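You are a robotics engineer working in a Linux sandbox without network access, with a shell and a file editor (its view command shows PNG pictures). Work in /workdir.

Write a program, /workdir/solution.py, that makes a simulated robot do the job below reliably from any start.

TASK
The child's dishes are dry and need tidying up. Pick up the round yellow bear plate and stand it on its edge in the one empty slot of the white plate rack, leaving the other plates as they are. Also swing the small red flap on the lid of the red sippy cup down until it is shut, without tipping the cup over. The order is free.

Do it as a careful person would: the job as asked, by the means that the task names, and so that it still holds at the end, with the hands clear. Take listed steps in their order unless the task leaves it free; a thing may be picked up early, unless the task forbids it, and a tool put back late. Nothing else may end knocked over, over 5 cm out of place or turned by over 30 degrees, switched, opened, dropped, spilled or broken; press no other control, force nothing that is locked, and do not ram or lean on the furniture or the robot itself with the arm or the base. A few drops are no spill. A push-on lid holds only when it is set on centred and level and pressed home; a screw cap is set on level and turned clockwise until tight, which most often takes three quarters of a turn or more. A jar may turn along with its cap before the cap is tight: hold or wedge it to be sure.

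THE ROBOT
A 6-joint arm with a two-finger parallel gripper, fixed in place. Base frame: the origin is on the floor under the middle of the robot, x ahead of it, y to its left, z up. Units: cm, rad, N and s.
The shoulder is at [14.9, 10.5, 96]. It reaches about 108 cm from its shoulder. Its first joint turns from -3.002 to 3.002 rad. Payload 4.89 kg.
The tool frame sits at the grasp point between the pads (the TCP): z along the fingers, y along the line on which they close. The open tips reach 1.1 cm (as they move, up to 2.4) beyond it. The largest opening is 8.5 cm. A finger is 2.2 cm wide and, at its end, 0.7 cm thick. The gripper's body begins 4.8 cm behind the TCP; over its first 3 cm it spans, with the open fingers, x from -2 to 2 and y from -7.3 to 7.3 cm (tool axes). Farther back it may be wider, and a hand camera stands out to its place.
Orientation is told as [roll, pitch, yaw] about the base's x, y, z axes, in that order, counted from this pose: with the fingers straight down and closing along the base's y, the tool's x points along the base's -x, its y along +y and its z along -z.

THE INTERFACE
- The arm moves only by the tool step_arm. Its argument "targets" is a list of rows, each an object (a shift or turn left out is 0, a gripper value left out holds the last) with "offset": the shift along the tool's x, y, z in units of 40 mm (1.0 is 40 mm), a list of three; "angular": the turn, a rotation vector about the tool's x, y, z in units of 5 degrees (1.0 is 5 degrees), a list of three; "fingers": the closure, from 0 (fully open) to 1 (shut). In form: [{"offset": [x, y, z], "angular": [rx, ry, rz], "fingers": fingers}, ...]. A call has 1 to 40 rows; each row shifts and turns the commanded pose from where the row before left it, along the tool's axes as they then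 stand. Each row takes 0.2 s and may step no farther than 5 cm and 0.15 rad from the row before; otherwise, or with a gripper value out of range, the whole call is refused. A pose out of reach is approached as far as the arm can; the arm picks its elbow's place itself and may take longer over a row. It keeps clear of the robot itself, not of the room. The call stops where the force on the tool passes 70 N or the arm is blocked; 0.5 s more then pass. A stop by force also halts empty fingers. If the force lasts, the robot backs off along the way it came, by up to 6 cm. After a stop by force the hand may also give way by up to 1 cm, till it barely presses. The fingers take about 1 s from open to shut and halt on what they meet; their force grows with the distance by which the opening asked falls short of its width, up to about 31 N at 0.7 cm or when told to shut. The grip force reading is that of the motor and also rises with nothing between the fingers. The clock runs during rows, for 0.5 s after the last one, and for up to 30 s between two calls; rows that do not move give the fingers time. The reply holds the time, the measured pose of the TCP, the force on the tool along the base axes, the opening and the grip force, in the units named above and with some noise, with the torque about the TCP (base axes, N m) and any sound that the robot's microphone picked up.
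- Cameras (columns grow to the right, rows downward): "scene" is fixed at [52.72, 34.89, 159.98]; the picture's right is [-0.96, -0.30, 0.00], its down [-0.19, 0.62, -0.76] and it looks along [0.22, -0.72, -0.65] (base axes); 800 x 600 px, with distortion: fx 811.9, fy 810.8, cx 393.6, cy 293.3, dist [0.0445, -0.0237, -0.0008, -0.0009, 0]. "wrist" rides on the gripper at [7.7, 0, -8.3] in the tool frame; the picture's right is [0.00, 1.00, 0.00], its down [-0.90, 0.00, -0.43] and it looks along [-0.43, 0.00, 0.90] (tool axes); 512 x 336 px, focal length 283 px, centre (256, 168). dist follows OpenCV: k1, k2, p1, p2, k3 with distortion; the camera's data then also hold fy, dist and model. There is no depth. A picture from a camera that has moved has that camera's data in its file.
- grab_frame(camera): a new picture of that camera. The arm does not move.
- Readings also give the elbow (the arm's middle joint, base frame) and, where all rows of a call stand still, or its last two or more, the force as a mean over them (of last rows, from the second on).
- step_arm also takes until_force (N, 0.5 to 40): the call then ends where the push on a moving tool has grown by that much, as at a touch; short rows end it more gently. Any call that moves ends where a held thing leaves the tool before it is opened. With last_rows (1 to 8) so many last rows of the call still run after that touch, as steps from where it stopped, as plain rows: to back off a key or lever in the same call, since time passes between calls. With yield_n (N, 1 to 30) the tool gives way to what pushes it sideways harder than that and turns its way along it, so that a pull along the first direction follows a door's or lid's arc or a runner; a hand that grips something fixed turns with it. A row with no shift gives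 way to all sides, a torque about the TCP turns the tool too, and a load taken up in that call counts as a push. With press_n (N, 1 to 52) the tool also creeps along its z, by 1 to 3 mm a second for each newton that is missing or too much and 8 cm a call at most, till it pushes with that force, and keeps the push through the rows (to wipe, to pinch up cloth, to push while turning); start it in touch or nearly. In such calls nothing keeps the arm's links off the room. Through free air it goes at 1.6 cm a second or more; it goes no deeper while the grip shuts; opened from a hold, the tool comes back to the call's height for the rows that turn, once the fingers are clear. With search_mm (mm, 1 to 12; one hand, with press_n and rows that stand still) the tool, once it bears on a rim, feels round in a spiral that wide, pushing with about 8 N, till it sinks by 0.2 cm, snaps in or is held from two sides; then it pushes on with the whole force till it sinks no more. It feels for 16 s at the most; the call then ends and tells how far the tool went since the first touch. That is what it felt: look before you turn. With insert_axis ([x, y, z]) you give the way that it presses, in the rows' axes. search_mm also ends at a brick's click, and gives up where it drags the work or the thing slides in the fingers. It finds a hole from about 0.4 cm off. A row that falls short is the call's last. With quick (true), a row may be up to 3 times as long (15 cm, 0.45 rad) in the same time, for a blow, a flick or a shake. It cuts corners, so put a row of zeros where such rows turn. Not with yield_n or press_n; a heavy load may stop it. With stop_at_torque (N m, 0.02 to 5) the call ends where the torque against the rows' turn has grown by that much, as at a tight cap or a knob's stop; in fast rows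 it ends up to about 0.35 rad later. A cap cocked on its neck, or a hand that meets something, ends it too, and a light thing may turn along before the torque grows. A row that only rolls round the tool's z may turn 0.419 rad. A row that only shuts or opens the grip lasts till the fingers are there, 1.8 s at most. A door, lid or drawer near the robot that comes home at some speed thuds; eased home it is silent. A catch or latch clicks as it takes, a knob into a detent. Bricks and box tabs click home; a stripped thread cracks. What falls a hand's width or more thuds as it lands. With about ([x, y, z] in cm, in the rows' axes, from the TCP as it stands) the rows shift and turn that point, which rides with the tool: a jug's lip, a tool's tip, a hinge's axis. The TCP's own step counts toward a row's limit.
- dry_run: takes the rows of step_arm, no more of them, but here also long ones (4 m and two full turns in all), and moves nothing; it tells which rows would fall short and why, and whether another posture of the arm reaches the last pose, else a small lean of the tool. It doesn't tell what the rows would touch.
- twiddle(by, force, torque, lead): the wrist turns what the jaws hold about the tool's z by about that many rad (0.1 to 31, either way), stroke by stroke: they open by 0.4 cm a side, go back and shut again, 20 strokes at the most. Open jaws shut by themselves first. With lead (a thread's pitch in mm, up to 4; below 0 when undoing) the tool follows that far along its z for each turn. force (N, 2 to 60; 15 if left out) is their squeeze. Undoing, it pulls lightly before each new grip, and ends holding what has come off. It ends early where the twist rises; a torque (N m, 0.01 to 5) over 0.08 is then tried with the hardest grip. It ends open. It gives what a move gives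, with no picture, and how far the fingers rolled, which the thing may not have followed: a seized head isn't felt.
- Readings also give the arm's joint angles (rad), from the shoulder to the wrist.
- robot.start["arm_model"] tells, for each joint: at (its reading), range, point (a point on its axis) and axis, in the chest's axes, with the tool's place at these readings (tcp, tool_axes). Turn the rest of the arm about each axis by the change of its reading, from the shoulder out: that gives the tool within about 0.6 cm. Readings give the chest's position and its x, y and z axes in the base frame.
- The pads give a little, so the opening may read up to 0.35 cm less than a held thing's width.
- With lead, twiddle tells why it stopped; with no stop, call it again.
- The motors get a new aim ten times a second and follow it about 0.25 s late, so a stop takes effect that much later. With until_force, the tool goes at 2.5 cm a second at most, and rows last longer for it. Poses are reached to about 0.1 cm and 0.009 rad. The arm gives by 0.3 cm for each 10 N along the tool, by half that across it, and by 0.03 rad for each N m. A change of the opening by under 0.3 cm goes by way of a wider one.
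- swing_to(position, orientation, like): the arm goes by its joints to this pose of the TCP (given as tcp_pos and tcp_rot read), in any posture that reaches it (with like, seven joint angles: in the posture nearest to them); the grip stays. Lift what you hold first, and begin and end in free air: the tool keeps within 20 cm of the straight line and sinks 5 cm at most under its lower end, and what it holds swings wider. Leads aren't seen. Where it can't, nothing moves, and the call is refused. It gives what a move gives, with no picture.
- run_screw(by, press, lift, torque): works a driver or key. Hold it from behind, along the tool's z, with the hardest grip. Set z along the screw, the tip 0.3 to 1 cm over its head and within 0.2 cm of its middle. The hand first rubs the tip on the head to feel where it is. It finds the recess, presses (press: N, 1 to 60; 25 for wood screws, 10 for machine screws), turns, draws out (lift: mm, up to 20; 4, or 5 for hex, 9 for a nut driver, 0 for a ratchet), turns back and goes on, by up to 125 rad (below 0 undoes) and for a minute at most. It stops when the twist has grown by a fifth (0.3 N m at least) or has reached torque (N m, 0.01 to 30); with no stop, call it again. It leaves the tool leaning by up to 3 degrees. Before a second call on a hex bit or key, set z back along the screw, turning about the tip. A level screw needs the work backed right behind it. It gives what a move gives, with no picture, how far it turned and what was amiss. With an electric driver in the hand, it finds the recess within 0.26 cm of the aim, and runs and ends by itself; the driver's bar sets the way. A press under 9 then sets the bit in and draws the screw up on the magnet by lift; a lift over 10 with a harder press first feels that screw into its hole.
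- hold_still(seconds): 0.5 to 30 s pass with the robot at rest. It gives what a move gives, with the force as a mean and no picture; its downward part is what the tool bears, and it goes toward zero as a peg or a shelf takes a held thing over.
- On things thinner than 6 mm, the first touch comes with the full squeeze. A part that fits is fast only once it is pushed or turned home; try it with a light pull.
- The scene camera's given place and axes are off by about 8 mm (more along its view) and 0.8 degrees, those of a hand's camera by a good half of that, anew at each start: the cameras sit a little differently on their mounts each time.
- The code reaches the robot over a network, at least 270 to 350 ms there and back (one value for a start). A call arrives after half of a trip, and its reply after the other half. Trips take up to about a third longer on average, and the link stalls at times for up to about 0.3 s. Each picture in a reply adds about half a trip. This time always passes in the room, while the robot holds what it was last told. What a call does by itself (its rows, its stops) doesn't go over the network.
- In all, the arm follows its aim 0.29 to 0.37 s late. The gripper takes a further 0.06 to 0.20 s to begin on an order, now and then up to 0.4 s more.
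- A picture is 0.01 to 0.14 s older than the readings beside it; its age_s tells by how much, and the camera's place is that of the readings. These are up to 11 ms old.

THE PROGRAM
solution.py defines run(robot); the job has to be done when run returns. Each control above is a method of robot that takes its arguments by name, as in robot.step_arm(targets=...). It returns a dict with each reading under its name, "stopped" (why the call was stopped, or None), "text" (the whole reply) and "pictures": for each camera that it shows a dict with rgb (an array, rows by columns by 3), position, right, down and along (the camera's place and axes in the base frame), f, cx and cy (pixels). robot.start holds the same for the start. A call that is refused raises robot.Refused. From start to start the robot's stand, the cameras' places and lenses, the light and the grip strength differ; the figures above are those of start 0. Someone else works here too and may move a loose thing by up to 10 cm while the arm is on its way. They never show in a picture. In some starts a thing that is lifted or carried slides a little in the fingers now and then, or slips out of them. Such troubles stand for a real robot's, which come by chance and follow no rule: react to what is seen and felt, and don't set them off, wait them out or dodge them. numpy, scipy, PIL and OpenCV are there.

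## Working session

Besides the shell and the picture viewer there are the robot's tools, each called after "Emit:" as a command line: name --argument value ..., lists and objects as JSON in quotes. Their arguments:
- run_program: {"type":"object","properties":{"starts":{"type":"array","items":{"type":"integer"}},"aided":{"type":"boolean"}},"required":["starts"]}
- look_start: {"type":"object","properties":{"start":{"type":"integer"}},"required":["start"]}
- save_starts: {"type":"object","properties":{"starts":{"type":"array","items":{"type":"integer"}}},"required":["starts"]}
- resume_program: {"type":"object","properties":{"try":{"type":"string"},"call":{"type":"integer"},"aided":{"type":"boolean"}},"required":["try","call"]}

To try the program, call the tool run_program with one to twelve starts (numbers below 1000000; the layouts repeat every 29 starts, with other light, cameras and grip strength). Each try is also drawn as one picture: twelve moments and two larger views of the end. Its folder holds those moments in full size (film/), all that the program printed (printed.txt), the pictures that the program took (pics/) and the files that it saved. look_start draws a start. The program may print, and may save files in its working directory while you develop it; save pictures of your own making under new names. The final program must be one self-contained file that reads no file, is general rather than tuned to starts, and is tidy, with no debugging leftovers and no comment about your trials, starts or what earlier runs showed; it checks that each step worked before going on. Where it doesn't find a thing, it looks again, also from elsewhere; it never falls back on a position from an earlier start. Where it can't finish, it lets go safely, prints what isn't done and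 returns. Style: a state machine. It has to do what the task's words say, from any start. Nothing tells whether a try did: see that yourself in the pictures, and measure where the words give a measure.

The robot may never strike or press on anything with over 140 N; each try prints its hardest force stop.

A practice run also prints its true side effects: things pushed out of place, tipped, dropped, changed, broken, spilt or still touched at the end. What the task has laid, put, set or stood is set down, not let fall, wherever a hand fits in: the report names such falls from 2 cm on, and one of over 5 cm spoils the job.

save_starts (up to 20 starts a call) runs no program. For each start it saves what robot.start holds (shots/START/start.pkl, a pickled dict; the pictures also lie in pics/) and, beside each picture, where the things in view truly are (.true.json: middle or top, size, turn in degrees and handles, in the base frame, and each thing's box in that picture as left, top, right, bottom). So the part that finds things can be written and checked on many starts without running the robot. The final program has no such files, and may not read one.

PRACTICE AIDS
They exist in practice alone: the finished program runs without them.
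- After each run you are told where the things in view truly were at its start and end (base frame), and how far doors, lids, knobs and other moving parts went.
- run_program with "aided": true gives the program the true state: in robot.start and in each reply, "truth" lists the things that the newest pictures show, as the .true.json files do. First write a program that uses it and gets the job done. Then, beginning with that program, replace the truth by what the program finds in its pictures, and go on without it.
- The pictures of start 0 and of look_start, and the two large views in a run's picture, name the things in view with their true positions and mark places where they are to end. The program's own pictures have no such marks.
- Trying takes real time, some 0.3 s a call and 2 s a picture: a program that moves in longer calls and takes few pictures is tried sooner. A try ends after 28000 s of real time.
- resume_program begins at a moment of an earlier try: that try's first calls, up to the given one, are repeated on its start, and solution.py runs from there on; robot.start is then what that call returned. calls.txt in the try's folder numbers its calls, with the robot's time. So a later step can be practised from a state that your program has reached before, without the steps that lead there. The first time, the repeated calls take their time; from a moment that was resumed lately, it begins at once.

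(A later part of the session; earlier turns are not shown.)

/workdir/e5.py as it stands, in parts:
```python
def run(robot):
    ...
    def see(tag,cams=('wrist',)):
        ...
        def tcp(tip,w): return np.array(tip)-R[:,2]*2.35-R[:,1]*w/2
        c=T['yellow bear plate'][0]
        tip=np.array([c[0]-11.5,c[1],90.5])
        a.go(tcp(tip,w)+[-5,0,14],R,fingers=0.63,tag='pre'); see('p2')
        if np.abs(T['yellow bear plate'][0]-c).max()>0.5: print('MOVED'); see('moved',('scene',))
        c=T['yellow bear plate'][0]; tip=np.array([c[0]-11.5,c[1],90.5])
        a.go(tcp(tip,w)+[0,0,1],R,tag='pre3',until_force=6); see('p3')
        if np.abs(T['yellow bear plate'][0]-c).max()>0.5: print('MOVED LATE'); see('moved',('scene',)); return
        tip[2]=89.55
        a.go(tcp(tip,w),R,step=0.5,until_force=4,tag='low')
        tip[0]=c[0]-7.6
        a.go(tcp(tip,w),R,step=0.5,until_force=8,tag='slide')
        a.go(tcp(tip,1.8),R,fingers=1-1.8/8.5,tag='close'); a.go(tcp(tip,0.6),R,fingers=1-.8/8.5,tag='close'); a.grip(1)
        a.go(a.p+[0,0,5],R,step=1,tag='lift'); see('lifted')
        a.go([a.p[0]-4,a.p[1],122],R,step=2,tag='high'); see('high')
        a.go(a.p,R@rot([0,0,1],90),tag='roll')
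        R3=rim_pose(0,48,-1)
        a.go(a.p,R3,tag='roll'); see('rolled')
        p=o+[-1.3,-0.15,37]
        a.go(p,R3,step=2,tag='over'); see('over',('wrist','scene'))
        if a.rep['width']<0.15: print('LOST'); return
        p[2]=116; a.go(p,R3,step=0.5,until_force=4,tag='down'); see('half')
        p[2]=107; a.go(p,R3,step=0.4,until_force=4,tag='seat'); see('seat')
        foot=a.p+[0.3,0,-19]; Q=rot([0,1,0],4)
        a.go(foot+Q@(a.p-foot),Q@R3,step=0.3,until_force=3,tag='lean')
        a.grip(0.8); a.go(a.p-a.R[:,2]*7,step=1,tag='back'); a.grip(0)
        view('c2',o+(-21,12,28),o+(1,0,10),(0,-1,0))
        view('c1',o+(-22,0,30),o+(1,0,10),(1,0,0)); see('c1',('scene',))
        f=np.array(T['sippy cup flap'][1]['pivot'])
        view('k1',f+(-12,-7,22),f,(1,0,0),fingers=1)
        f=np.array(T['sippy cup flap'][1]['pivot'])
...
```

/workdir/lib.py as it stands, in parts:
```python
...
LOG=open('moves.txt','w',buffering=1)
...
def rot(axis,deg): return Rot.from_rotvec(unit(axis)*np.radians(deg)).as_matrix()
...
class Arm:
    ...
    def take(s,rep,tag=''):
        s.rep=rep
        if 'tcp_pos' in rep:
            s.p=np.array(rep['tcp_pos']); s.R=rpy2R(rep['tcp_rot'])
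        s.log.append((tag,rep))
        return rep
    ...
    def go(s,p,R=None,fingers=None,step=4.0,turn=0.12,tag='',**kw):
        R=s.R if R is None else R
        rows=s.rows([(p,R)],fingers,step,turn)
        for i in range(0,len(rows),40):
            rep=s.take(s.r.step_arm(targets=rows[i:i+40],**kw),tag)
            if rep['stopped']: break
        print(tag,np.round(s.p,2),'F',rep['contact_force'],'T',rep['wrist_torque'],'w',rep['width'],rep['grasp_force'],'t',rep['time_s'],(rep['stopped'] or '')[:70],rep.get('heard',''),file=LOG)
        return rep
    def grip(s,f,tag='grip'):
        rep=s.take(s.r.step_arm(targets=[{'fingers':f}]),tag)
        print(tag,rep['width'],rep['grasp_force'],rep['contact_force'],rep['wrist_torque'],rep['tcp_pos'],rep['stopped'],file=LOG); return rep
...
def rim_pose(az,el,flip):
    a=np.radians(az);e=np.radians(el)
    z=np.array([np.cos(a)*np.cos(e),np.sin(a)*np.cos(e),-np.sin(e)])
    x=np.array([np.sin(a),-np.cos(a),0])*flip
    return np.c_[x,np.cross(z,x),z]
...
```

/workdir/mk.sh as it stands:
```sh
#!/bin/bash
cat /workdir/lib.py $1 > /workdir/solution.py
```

```bash
cd /workdir; sed -n '/^pre /,$p' runs/008_start3/moves.txt | cut -c1-200; grep -h -E "^(seat|lean|down|lift) |TRUTH.*yellow" runs/008_start[1245]/moves.txt | cut -c1-130 | head -48
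```

```text
pre [ 71.66 -15.86 107.24] F [0.5, 0.4, 0.2] T [0.01, 0.01, 0.0] w 3.13 0.0 t 22.7  
pre3 [ 76.75 -15.83  94.35] F [-0.5, 0.6, -0.5] T [0.01, -0.01, -0.01] w 3.13 0.1 t 29.7  
low [ 76.84 -16.07  92.3 ] F [0.2, -0.5, 0.3] T [0.01, 0.03, -0.02] w 3.13 0.1 t 32.1  
slide [ 80.72 -16.07  92.22] F [-1.1, -0.9, -1.0] T [-0.01, 0.05, 0.0] w 3.17 1.2 t 34.6  
close [ 80.3  -16.01  91.84] F [-1.2, 0.6, -0.7] T [0.04, 0.04, -0.01] w 1.78 0.7 t 36.3  
close [ 79.92 -16.    91.35] F [0.0, -0.2, 0.2] T [0.02, -0.02, -0.01] w 0.81 0.1 t 38.0  
grip 0.38 17.0 [-1.1, 0.1, -0.7] [0.02, 0.01, 0.0] [79.92, -16.0, 91.31] None
lift [ 79.86 -15.99  96.32] F [0.0, 1.1, -4.1] T [0.0, 0.33, 0.01] w 0.43 18.5 t 41.4  
   TRUTH lifted yellow bear plate [ 89.5 -16.   94.4] -91.0 3 None rel [-0.08 -5.02  8.45]
high [ 75.67 -16.14 121.93] F [0.5, -0.2, -4.5] T [-0.01, 0.3, 0.0] w 0.75 19.8 t 45.4  
   TRUTH high yellow bear plate [ 85.1 -16.1 117.7] -90.0 17 None rel [-0.03 -3.18  9.83]
roll [ 75.74 -16.11 122.06] F [0.4, 0.7, 0.2] T [0.02, -0.01, 0.02] w 0.01 15.7 t 47.9 stopped in row 6: the held thing left the tool; the commanded pose is  thud
roll [ 75.76 -16.1  122.12] F [0.9, 0.2, -0.2] T [0.04, -0.03, 0.0] w 0.01 16.3 t 53.4  
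   TRUTH rolled yellow bear plate [ 72.1 -13.3  89.9] -124.0 0 None rel [  2.73 -24.13  21.67]
   TRUTH rolled sippy cup flap [ 78.2   0.8 100.1] None None 110.0 rel 
   TRUTH rolled sippy cup lid [78.3  0.9 95.1] -26.0 0 None rel 
over [ 73.48 -36.02 125.  ] F [-0.4, -0.2, -0.4] T [0.01, -0.02, 0.0] w 0.01 15.8 t 57.2  
   TRUTH ov yellow bear plate [ 94.  -11.   89.9] -90.0 0 None rel [-25.73   5.95  42.15]
lift [ 84.8  -11.1   96.26] F [0.9, -0.1, -3.6] T [0.03, 0.35, 0.04] w 0.46 18.8 t 41.9  
   TRUTH lifted yellow bear plate [ 94.5 -11.   94.2] -90.0 4 None rel [-0.03 -5.05  8.53]
   TRUTH high yellow bear plate [ 90.4 -11.  119.9] -90.0 4 None rel [-0.1  -4.93  8.61]
   TRUTH rolled yellow bear plate [ 82.3 -11.1 112.4] 90.0 90 None rel [ 0.01 -5.42  8.22]
   TRUTH over yellow bear plate [ 79.9 -31.1 115.1] 90.0 90 None rel [-0.   -5.46  8.26]
down [ 78.58 -31.01 115.9 ] F [-0.8, -0.3, -3.2] T [0.01, 0.07, 0.0] w 0.41 18.8 t 63.6  
seat [ 78.39 -31.   109.57] F [0.4, -0.3, -2.8] T [0.01, 0.0, 0.0] w 0.41 18.0 t 68.9 stopped in row 19: the force on the tool cha
lean [ 79.14 -30.99 109.58] F [0.4, -0.1, -3.4] T [0.02, 0.06, 0.03] w 0.41 18.4 t 71.3 stopped in row 5: the force on the tool ch
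   TRUTH k1 yellow bear plate [ 79.8 -30.9  98.7] 90.0 80 None rel [ -2.28 -31.84   5.37]
   TRUTH ov yellow bear plate [ 84.  -11.   89.9] -90.0 0 None rel [-15.85   5.98  40.54]
lift [ 74.96 -11.08  96.39] F [0.1, 0.4, -3.7] T [-0.02, 0.32, 0.0] w 0.42 31.5 t 42.6  
   TRUTH lifted yellow bear plate [ 84.8 -11.1  94.6] -90.0 2 None rel [ 0.01 -5.27  8.5 ]
   TRUTH high yellow bear plate [ 80.7 -10.9 120.4] -90.0 1 None rel [ 0.01 -5.27  8.45]
   TRUTH rolled yellow bear plate [ 72.6 -10.9 112.1] 90.0 90 None rel [ 0.16 -5.49  8.35]
down [ 68.43 -31.05 116.09] F [0.0, -0.2, -3.2] T [0.0, 0.08, 0.03] w 0.42 31.8 t 65.5  
seat [ 68.33 -31.07 108.8 ] F [0.6, -0.7, -2.0] T [-0.02, 0.01, 0.0] w 0.42 31.7 t 71.2 stopped in row 21: the force on the tool c
lean [ 69.36 -30.95 108.78] F [-1.6, 0.3, -3.2] T [0.0, 0.14, -0.03] w 0.42 32.2 t 74.0 stopped in row 5: the force on the tool ch
   TRUTH k1 yellow bear plate [ 70.3 -30.9  98.8] 90.0 86 None rel [ -3.13 -31.44   5.32]
   TRUTH ov yellow bear plate [ 94.  -11.   89.9] -90.0 0 None rel [-25.75   6.27  42.48]
lift [ 84.92 -11.    96.25] F [0.5, -0.5, -2.2] T [0.0, 0.32, 0.01] w 0.38 27.7 t 41.7  
   TRUTH lifted yellow bear plate [ 94.6 -11.   94.7] -90.0 1 None rel [-0.   -5.28  8.26]
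   TRUTH high yellow bear plate [ 90.6 -11.  120.5] -90.0 1 None rel [-0.01 -5.3   8.2 ]
   TRUTH rolled yellow bear plate [ 82.3 -11.  112.4] 90.0 90 None rel [ 0.03 -5.44  8.18]
down [ 78.57 -30.98 116.05] F [-0.2, 0.3, -3.3] T [0.0, 0.09, 0.01] w 0.38 27.6 t 63.5  
seat [ 78.51 -30.99 108.94] F [0.0, 0.3, -1.4] T [0.0, 0.04, -0.02] w 0.38 28.3 t 68.9 stopped in row 20: the force on the tool ch
lean [ 78.87 -30.96 108.93] F [-0.9, 0.3, -0.7] T [0.06, 0.06, 0.03] w 0.38 26.9 t 71.1 stopped in row 4: the force on the tool ch
   TRUTH k1 yellow bear plate [ 80.3 -30.9  98.9] 90.0 87 None rel [ -2.83 -32.2    5.15]
   TRUTH ov yellow bear plate [ 84.  -11.   89.9] -90.0 0 None rel [-15.98   5.82  40.57]
lift [ 74.79 -10.96  96.28] F [0.3, 0.3, -3.8] T [-0.02, 0.35, 0.0] w 0.41 33.5 t 38.9  
   TRUTH lifted yellow bear plate [ 84.4 -11.   94.8] -90.0 1 None rel [ 0.02 -5.31  8.14]
   TRUTH high yellow bear plate [ 80.4 -11.  120.6] -90.0 1 None rel [ 0.04 -5.34  8.1 ]
   TRUTH rolled yellow bear plate [ 72.2 -10.9 112.5] 90.0 90 None rel [ 0.11 -5.42  8.04]
   TRUTH over yellow bear plate [ 69.8 -31.  115.3] 90.0 90 None rel [ 0.1  -5.4   8.09]
down [ 68.39 -31.07 115.93] F [0.7, 0.5, -3.6] T [0.04, 0.08, -0.01] w 0.41 33.6 t 59.8  
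seat [ 68.46 -31.04 108.52] F [0.0, -0.1, -2.1] T [-0.03, 0.07, 0.0] w 0.41 33.1 t 65.3 stopped in row 21: the force on the tool c
lean [ 69.45 -31.   108.53] F [-1.0, 0.0, -3.4] T [0.01, 0.14, -0.06] w 0.41 33.8 t 67.8 stopped in row 5: the force on the tool c
   TRUTH k1 yellow bear plate [ 70.3 -30.9  98.9] 90.0 87 None rel [ -3.18 -31.87   5.39]
```

View /workdir/runs/008_start3/film.png

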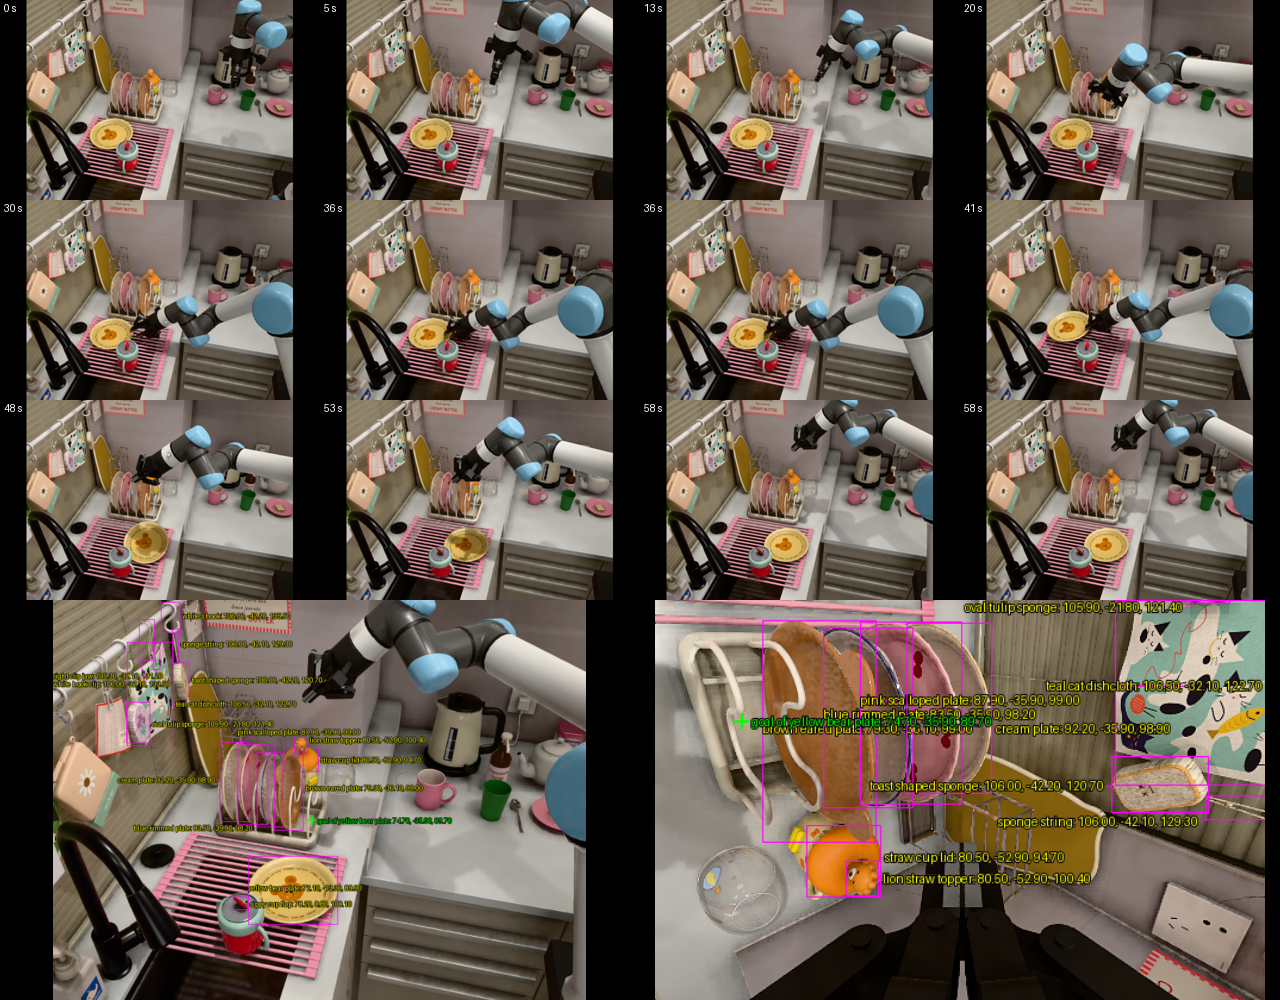

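```bash
cd /workdir; cat >> lib.py <<'E'
def follow(a,path,tag,**kw):
    rows=a.rows(path,None,4,0.14)
    for i in range(0,len(rows),40):
        rep=a.take(a.r.step_arm(targets=rows[i:i+40],**kw),tag)
        if rep['stopped']: break
    print(tag,np.round(a.p,2),'err',np.round(a.p-path[-1][0],2),'F',rep['contact_force'],'T',rep['wrist_torque'],'w',rep['width'],rep['grasp_force'],'t',rep['time_s'],(rep['stopped'] or '')[:70],rep.get('heard',''),file=LOG)
    return rep
def feel(a,tag):
    r=a.r.hold_still(seconds=0.6); print('   feel',tag,r['mean force'],r['wrist_torque'],r['width'],file=LOG); return np.array(r['mean force'])
E
python3 - <<'E'
s=open('/workdir/e5.py').read()
i=s.index("        tip[2]=89.55"); j=s.index("        if a.rep['width']<0.15")
s=s[:i]+'''        tip[2]=88.6
        a.go(tcp(tip,w)+[0,0,1.2],R,step=0.6,until_force=4,tag='low')
        a.go(tcp(tip,w),R,step=0.15,until_force=3,tag='touch')
        tip[2]=(a.p+R[:,2]*2.35+R[:,1]*w/2)[2]+0.03; print('tip z',tip[2],file=LOG)
        tip[0]=c[0]-7.2
        a.go(tcp(tip,w),R,step=0.5,until_force=8,tag='slide'); feel(a,'slid')
        follow(a,[(tcp(tip,w),R)],'x')
        a.go(tcp(tip,1.8),R,fingers=1-1.8/8.5,tag='close'); a.go(tcp(tip,0.5),R,fingers=1-.7/8.5,tag='close'); a.grip(1); feel(a,'shut'); see('shut')
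        p0=tcp(tip,0.5); h=88.8-p0[2]; rho=9.3
        def lean(phi):
            f=np.radians(phi)
            z=88.85+max((rho+7.3)*np.sin(f)-h*np.cos(f),(rho+9.3)*np.sin(f)-(h+2.0)*np.cos(f))
            return np.array([p0[0]-phi/48,p0[1],z]),rot([0,1,0],phi)@R
        for lo,hi in ((0,16),(16,32),(32,48)):
            follow(a,[lean(f) for f in np.arange(lo+2,hi+1,2)],'tilt%d'%hi); feel(a,'tilt')
        see('tilted')
        p1=a.p.copy(); R1=rot([0,1,0],48)@R
        ease=lambda n:(1-np.cos(np.linspace(0,np.pi,n+1)[1:]))/2
        follow(a,[(p1+t*np.array([-0.5,0,4]),R1) for t in ease(6)],'lift'); see('lifted')
        p1=a.p.copy(); p2=np.array([c[0]-17,c[1]+4,121.5])
        follow(a,[(p1+(p2-p1)*[t,t*t,t**0.8],R1) for t in ease(16)],'high'); see('high')
        R3=rim_pose(0,48,-1)
        follow(a,[(p2,rot([0,0,1],-180*t)@rot([0,1,0],48+42*t)@R) for t in ease(38)],'roll'); see('rolled')
        p=o+[-1.3,-0.15,37]
        follow(a,[(p2+(p-p2)*[t,t,min(1,3*t)],R3) for t in ease(16)],'over'); see('over',('wrist','scene'))
'''+s[j:]
s=s.replace("see('seat')","see('seat'); feel(a,'seat')")
open('/workdir/e6.py','w').write(s)
E
./mk.sh e6.py
```

```text
(no output)
```

Emit:
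run_program --starts '[3,1,7]' --aided true

```text
start 3: the program ran to its end; ended at 128 s after 70 calls; force stops 0; side effects: none; picture: runs/009_start3/film.png
truly, at the start (base frame, cm): yellow bear plate middle [89.0, -16.0, 89.9], turned -90.0 degrees; front plate rack slot top [74.7, -35.9, 89.7], turned -90.0 degrees; sippy cup flap middle [76.6, -2.6, 100.1], turned to 110.0 degrees (shut 0.0, open 120.0); brown eared plate middle [79.3, -36.1, 99.0], turned -90.0 degrees
truly, at the end (base frame, cm): yellow bear plate middle [75.3, -35.9, 98.8], turned 90.0 degrees; sippy cup flap middle [75.2, -2.8, 99.3], turned to -0.0 degrees (shut 0.0, open 120.0); sippy cup lid middle [76.8, -2.6, 95.1], turned -86.0 degrees; red sippy cup middle [76.8, -2.6, 93.2], turned -86.0 degrees; drying rack rod middle [82.3, -0.4, 88.4], turned to -0.0 degrees (shut -60.0, open 75.0); drying rack rod middle [82.3, 1.4, 88.4], turned to 0.0 degrees (shut -60.0, open 75.0); drying rack rod middle [82.3, -2.3, 88.4], turned to 0.0 degrees (shut -60.0, open 75.0); drying rack rod middle [82.3, 3.3, 88.4], turned to -0.0 degrees (shut -60.0, open 75.0); drying rack rod middle [82.3, -4.2, 88.4], turned to -0.0 degrees (shut -60.0, open 75.0); drying rack rod middle [82.3, 5.1, 88.4], turned to -0.0 degrees (shut -60.0, open 75.0); drying rack rod middle [82.3, -6.0, 88.4], turned to 0.0 degrees (shut -60.0, open 75.0); drying rack rod middle [82.3, -7.9, 88.4], turned to 0.0 degrees (shut -60.0, open 75.0); drying rack rod middle [82.3, -9.7, 88.4], turned to -0.0 degrees (shut -60.0, open 75.0); tap spout middle [93.5, 14.1, 116.5], turned to 0.0 degrees (shut -35.0, open 75.0); tap lever middle [94.3, 7.9, 97.3], turned to 0.0 degrees (shut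 0.0, open 28.0); roll-up drying rack middle [82.3, -11.6, 88.4], turned -90.0 degrees
truly, parts that move: sippy cup flap turns from 0 (shut) to 120 (open) degrees: 110 at the start, -0 to 110 on the way, -0 at the end; middle clip jaw turns from 0 (shut) to 28 (open) degrees: -0 at the start, -0 to -0 on the way, -0 at the end; drying rack rod turns from -60 (shut) to 75 (open) degrees: -0 at the start, -0 to -0 on the way, -0 at the end; drying rack rod turns from -60 (shut) to 75 (open) degrees: 0 at the start, 0 to 0 on the way, 0 at the end; tap spout turns from -35 (shut) to 75 (open) degrees: 0 at the start, 0 to 0 on the way, 0 at the end; drying rack rod turns from -60 (shut) to 75 (open) degrees: -0 at the start, -0 to -0 on the way, -0 at the end; drying rack rod turns from -60 (shut) to 75 (open) degrees: 0 at the start, 0 to 0 on the way, -0 at the end; drying rack rod turns from -60 (shut) to 75 (open) degrees: 0 at the start, 0 to 0 on the way, 0 at the end

start 1: the program ran to its end; ended at 130 s after 70 calls; force stops 0; side effects: none; picture: runs/009_start1/film.png
truly, at the start (base frame, cm): yellow bear plate middle [94.0, -11.0, 89.9], turned -90.0 degrees; front plate rack slot top [79.7, -30.9, 89.7], turned -90.0 degrees; sippy cup flap middle [81.6, 2.4, 100.1], turned to 110.0 degrees (shut 0.0, open 120.0)
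truly, at the end (base frame, cm): yellow bear plate middle [80.2, -30.9, 98.8], turned 90.0 degrees; front plate rack slot top [79.7, -30.9, 89.7], turned -90.0 degrees; sippy cup flap middle [80.2, 2.2, 99.3], turned to -0.0 degrees (shut 0.0, open 120.0); sippy cup lid middle [81.8, 2.4, 95.1], turned -86.0 degrees; red sippy cup middle [81.8, 2.4, 93.2], turned -86.0 degrees; drying rack rod middle [87.3, 4.6, 88.4], turned to 0.0 degrees (shut -60.0, open 75.0); drying rack rod middle [87.3, 6.4, 88.4], turned to 0.0 degrees (shut -60.0, open 75.0); drying rack rod middle [87.3, 2.7, 88.4], turned to 0.0 degrees (shut -60.0, open 75.0); drying rack rod middle [87.3, 8.3, 88.4], turned to -0.0 degrees (shut -60.0, open 75.0); drying rack rod middle [87.3, 0.8, 88.4], turned to 0.0 degrees (shut -60.0, open 75.0); drying rack rod middle [87.3, 10.1, 88.4], turned to 0.0 degrees (shut -60.0, open 75.0); drying rack rod middle [87.3, -1.0, 88.4], turned to -0.0 degrees (shut -60.0, open 75.0); drying rack rod middle [87.3, -2.9, 88.4], turned to 0.0 degrees (shut -60.0, open 75.0); drying rack rod middle [87.3, -4.7, 88.4], turned to -0.0 degrees (shut -60.0, open 75.0); tap spout middle [98.5, 19.1, 116.5], turned to 0.0 degrees (shut -35.0, open 75.0); roll-up drying rack middle [87.3, -6.6, 88.4], turned -90.0 degrees
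truly, parts that move: sippy cup flap turns from 0 (shut) to 120 (open) degrees: 110 at the start, -0 to 110.1 on the way, -0 at the end; drying rack rod turns from -60 (shut) to 75 (open) degrees: -0 at the start, -0 to -0 on the way, -0 at the end; drying rack rod turns from -60 (shut) to 75 (open) degrees: 0 at the start, 0 to 0 on the way, 0 at the end; drying rack rod turns from -60 (shut) to 75 (open) degrees: -0 at the start, -0 to -0 on the way, -0 at the end; drying rack rod turns from -60 (shut) to 75 (open) degrees: 0 at the start, 0 to 0 on the way, -0 at the end; drying rack rod turns from -60 (shut) to 75 (open) degrees: 0 at the start, 0 to 0 on the way, 0 at the end; drying rack rod turns from -60 (shut) to 75 (open) degrees: 0 at the start, 0 to 0 on the way, 0 at the end; drying rack rod turns from -60 (shut) to 75 (open) degrees: -0 at the start, -0 to -0 on the way, -0 at the end

start 7: the program ran to its end; ended at 123 s after 70 calls; force stops 0; side effects: none; picture: runs/009_start7/film.png
truly, at the start (base frame, cm): yellow bear plate middle [94.0, -11.0, 89.9], turned -90.0 degrees; front plate rack slot top [79.7, -30.9, 89.7], turned -90.0 degrees; sippy cup flap middle [81.6, 2.4, 100.1], turned to 110.0 degrees (shut 0.0, open 120.0); sippy cup lid middle [81.8, 2.4, 95.1], turned -86.0 degrees; brown eared plate middle [84.3, -31.1, 99.0], turned -90.0 degrees; red sippy cup middle [81.8, 2.4, 93.2], turned -86.0 degrees; blue rimmed plate middle [88.5, -30.9, 98.2], turned -90.0 degrees; drying rack rod middle [87.3, -15.9, 88.4], turned to -0.0 degrees (shut -60.0, open 75.0); drying rack rod middle [87.3, -14.0, 88.4], turned to 0.0 degrees (shut -60.0, open 75.0); drying rack rod middle [87.3, -17.7, 88.4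], turned to 0.0 degrees (shut -60.0, open 75.0); drying rack rod middle [87.3, -12.2, 88.4], turned to -0.0 degrees (shut -60.0, open 75.0); drying rack rod middle [87.3, -19.6, 88.4], turned to 0.0 degrees (shut -60.0, open 75.0); drying rack rod middle [87.3, -10.3, 88.4], turned to 0.0 degrees (shut -60.0, open 75.0); drying rack rod middle [87.3, -21.4, 88.4], turned to -0.0 degrees (shut -60.0, open 75.0); drying rack rod middle [87.3, -8.4, 88.4], turned to -0.0 degrees (shut -60.0, open 75.0); roll-up drying rack middle [87.3, -6.6, 88.4], turned -90.0 degrees
truly, at the end (base frame, cm): yellow bear plate middle [80.3, -30.9, 98.8], turned 90.0 degrees; front plate rack slot top [79.7, -30.9, 89.7], turned -90.0 degrees; sippy cup flap middle [80.2, 2.2, 99.3], turned to -0.0 degrees (shut 0.0, open 120.0); sippy cup lid middle [81.8, 2.4, 95.1], turned -86.0 degrees; red sippy cup middle [81.8, 2.4, 93.2], turned -86.0 degrees; drying rack rod middle [87.3, 4.6, 88.4], turned to -0.0 degrees (shut -60.0, open 75.0); drying rack rod middle [87.3, 6.4, 88.4], turned to 0.0 degrees (shut -60.0, open 75.0); drying rack rod middle [87.3, 2.7, 88.4], turned to 0.0 degrees (shut -60.0, open 75.0); drying rack rod middle [87.3, 8.3, 88.4], turned to -0.0 degrees (shut -60.0, open 75.0); drying rack rod middle [87.3, 0.8, 88.4], turned to 0.0 degrees (shut -60.0, open 75.0); drying rack rod middle [87.3, 10.1, 88.4], turned to -0.0 degrees (shut -60.0, open 75.0); drying rack rod middle [87.3, -1.0, 88.4], turned to -0.0 degrees (shut -60.0, open 75.0); drying rack rod middle [87.3, -2.9, 88.4], turned to 0.0 degrees (shut -60.0, open 75.0); drying rack rod middle [87.3, -4.7, 88.4], turned to -0.0 degrees (shut -60.0, open 75.0); tap lever middle [99.3, 12.9, 97.3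], turned to 0.0 degrees (shut 0.0, open 28.0); roll-up drying rack middle [87.3, -6.6, 88.4], turned -90.0 degrees
truly, parts that move: sippy cup flap turns from 0 (shut) to 120 (open) degrees: 110 at the start, -0 to 110 on the way, -0 at the end; drying rack rod turns from -60 (shut) to 75 (open) degrees: -0 at the start, -0 to -0 on the way, -0 at the end; drying rack rod turns from -60 (shut) to 75 (open) degrees: 0 at the start, 0 to 0 on the way, 0 at the end; drying rack rod turns from -60 (shut) to 75 (open) degrees: 0 at the start, 0 to 0 on the way, -0 at the end; drying rack rod turns from -60 (shut) to 75 (open) degrees: -0 at the start, -0 to -0 on the way, -0 at the end; drying rack rod turns from -60 (shut) to 75 (open) degrees: 0 at the start, 0 to 0 on the way, 0 at the end; drying rack rod turns from -60 (shut) to 75 (open) degrees: 0 at the start, 0 to 0 on the way, 0 at the end; drying rack rod turns from -60 (shut) to 75 (open) degrees: -0 at the start, -0 to -0 on the way, -0 at the end
```

```bash
cd /workdir; sed -n '/^touch /,/^back/p' runs/009_start3/moves.txt | cut -c1-140; for s in 1 7; do grep -E "TRUTH.*yellow|feel|tip z" runs/009_start$s/moves.txt | cut -c1-120; done
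```

```text
touch [ 76.86 -16.17  91.98] F [0.1, -0.5, 0.7] T [-0.01, 0.02, 0.02] w 3.09 0.1 t 34.9 stopped in row 7: the force on the tool changed by a
tip z 89.24851135429286
slide [ 80.58 -15.93  92.05] F [-0.5, 0.6, 0.8] T [0.02, 0.01, 0.0] w 3.1 0.0 t 37.7 stopped in row 9: the force on the tool changed by as m
   feel slid [-0.08, 0.36, 0.0] [0.0, -0.01, 0.01] 3.1
x [ 81.11 -16.05  92.02] err [-0.01 -0.05  0.01] F [-0.5, -0.9, 1.9] T [-0.02, 0.06, -0.01] w 3.1 0.0 t 40.2  
close [ 80.68 -16.01  91.54] F [-0.3, 0.1, 3.2] T [0.04, -0.02, 0.0] w 1.75 0.0 t 41.9  
close [ 80.23 -15.95  91.04] F [0.3, 0.5, 2.1] T [0.01, -0.06, 0.02] w 0.68 0.0 t 43.6  
grip 0.38 16.9 [1.2, -0.9, 3.4] [-0.07, -0.08, 0.02] [80.25, -15.94, 91.06] None
   feel shut [1.41, -0.03, 3.42] [-0.06, -0.08, 0.1] 0.38
   TRUTH shut yellow bear plate [ 89.7 -16.   89.9] -90.0 0 None rel [ 0.02 -5.45  7.81]
tilt16 [ 79.82 -16.16  95.39] err [-0.07 -0.16 -0.16] F [0.7, 1.0, -3.0] T [0.01, 0.08, 0.03] w 0.38 16.9 t 49.6  
   feel tilt [0.45, -0.35, -1.75] [0.01, 0.03, 0.01] 0.38
tilt32 [ 79.53 -15.92  99.51] err [-0.02  0.08 -0.01] F [1.1, 0.4, -1.4] T [0.02, -0.21, 0.01] w 0.38 16.9 t 53.5  
   feel tilt [1.25, -0.28, -1.52] [-0.04, -0.22, -0.01] 0.38
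tilt48 [ 79.14 -15.92 102.89] err [-0.08  0.08  0.08] F [0.6, 0.3, -0.4] T [-0.02, -0.27, -0.01] w 0.45 17.9 t 57.5  
   feel tilt [0.6, 0.0, -0.36] [-0.04, -0.34, 0.01] 0.45
   TRUTH tilted yellow bear plate [ 84.9 -16.   94.9] -90.0 45 None rel [ 0.08 -5.78  7.97]
lift [ 78.76 -15.99 106.77] err [ 0.12 -0.07 -0.12] F [-0.4, -0.7, -3.1] T [-0.02, 0.16, 0.02] w 0.43 17.5 t 61.5  
   TRUTH lifted yellow bear plate [ 84.  -16.1  98.3] -90.0 50 None rel [ 0.13 -5.32  8.42]
high [ 71.94 -11.93 121.54] err [-0.06  0.07  0.04] F [0.2, -1.0, -3.5] T [-0.02, 0.16, 0.0] w 0.43 16.8 t 66.1  
   TRUTH high yellow bear plate [ 77.3 -12.  113.1] -90.0 49 None rel [ 0.09 -5.33  8.46]
roll [ 72.04 -12.02 121.39] err [ 0.04 -0.02 -0.11] F [0.0, 0.0, -3.2] T [0.02, 0.1, -0.01] w 0.43 16.5 t 75.1  
   TRUTH rolled yellow bear plate [ 73.6 -11.9 111.6] 89.0 90 None rel [ 0.12 -5.39  8.32]
over [ 73.28 -36.04 125.14] err [-0.12  0.01  0.14] F [0.6, -0.6, -4.3] T [-0.01, 0.06, -0.04] w 0.43 17.2 t 79.7  
   TRUTH over yellow bear plate [ 74.9 -35.9 115.3] 89.0 90 None rel [ 0.16 -5.4   8.39]
down [ 73.31 -36.11 116.06] F [0.2, -0.5, -3.8] T [0.01, 0.1, 0.03] w 0.43 16.9 t 85.4  
seat [ 73.42 -36.1  108.73] F [0.1, -0.9, -2.1] T [-0.06, 0.02, 0.02] w 0.43 16.2 t 90.8 stopped in row 21: the force on the tool changed by
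   feel seat [-0.23, -0.38, -3.63] [-0.02, 0.04, 0.0] 0.43
lean [ 74.27 -36.03 108.73] F [-0.2, -0.3, -2.4] T [0.01, 0.09, 0.03] w 0.43 17.0 t 94.6 stopped in row 5: the force on the tool changed by 
grip 1.69 0.1 [-0.5, 0.5, -0.6] [-0.02, 0.02, -0.01] [74.27, -36.05, 108.64] None
back [ 69.85 -36.05 114.19] F [0.2, 0.2, 0.4] T [0.01, 0.01, 0.01] w 1.69 0.1 t 98.6  
   TRUTH ov yellow bear plate [ 94.  -11.   89.9] -90.0 0 None rel [-25.7    6.02  42.09]
tip z 89.24851135429286
   feel slid [-2.13, -0.23, 1.19] [-0.03, 0.04, 0.02] 3.17
   feel shut [2.8, 0.68, 3.82] [0.04, -0.07, -0.02] 0.41
   TRUTH shut yellow bear plate [ 94.8 -11.   89.9] -90.0 0 None rel [ 0.   -5.4   7.88]
   feel tilt [-0.03, -0.16, -1.49] [0.02, 0.03, 0.0] 0.41
   feel tilt [0.31, -0.02, -1.52] [0.03, -0.02, -0.04] 0.41
   feel tilt [1.06, 0.71, -1.29] [0.04, -0.29, 0.15] 0.41
   TRUTH tilted yellow bear plate [ 89.8 -10.9  95.1] -90.0 47 None rel [-0.01 -5.53  7.71]
   TRUTH lifted yellow bear plate [ 89.  -11.1  98.8] -90.0 49 None rel [ 0.05 -5.39  7.95]
   TRUTH high yellow bear plate [ 82.3  -7.  113.4] -90.0 49 None rel [ 0.04 -5.29  7.94]
   TRUTH rolled yellow bear plate [ 78.2  -7.  112.2] 90.0 90 None rel [-0.01 -5.43  7.87]
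   TRUTH over yellow bear plate [ 79.7 -31.1 115.5] 90.0 91 None rel [ 0.02 -5.42  7.9 ]
   feel seat [0.35, 0.57, -2.37] [0.03, 0.07, -0.01] 0.41
   TRUTH k1 yellow bear plate [ 80.2 -30.9  98.8] 90.0 85 None rel [ -2.93 -31.94   5.8 ]
   TRUTH ov yellow bear plate [ 94.  -11.   89.9] -90.0 0 None rel [-25.75   5.98  42.38]
tip z 89.28851135429285
   feel slid [-1.84, -0.69, -0.62] [0.0, 0.03, 0.01] 3.19
   feel shut [2.12, -0.1, 3.51] [-0.06, -0.08, 0.01] 0.39
   TRUTH shut yellow bear plate [ 94.9 -11.1  89.9] -90.0 0 None rel [ 0.07 -5.44  7.95]
   feel tilt [-1.13, 0.35, -1.46] [0.0, 0.02, 0.05] 0.39
   feel tilt [0.75, 0.16, -1.74] [-0.05, -0.07, 0.02] 0.39
   feel tilt [-0.02, -0.24, -0.05] [-0.01, -0.22, -0.03] 0.39
   TRUTH tilted yellow bear plate [ 89.8 -11.1  95.1] -90.0 47 None rel [ 0.05 -5.55  7.87]
   TRUTH lifted yellow bear plate [ 89.2 -11.1  99. ] -90.0 49 None rel [ 0.04 -5.42  7.89]
   TRUTH high yellow bear plate [ 82.2  -6.9 112.8] -90.0 49 None rel [ 0.03 -5.33  8.55]
   TRUTH rolled yellow bear plate [ 78.8  -7.1 111.6] 90.0 91 None rel [-0.05 -5.42  8.49]
   TRUTH over yellow bear plate [ 79.9 -31.1 115.1] 90.0 90 None rel [ 0.07 -5.49  8.5 ]
   feel seat [-0.03, -0.03, -3.52] [0.01, 0.08, 0.01] 0.39
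   TRUTH k1 yellow bear plate [ 80.3 -30.9  98.8] 90.0 86 None rel [ -3.13 -31.54   5.65]
```

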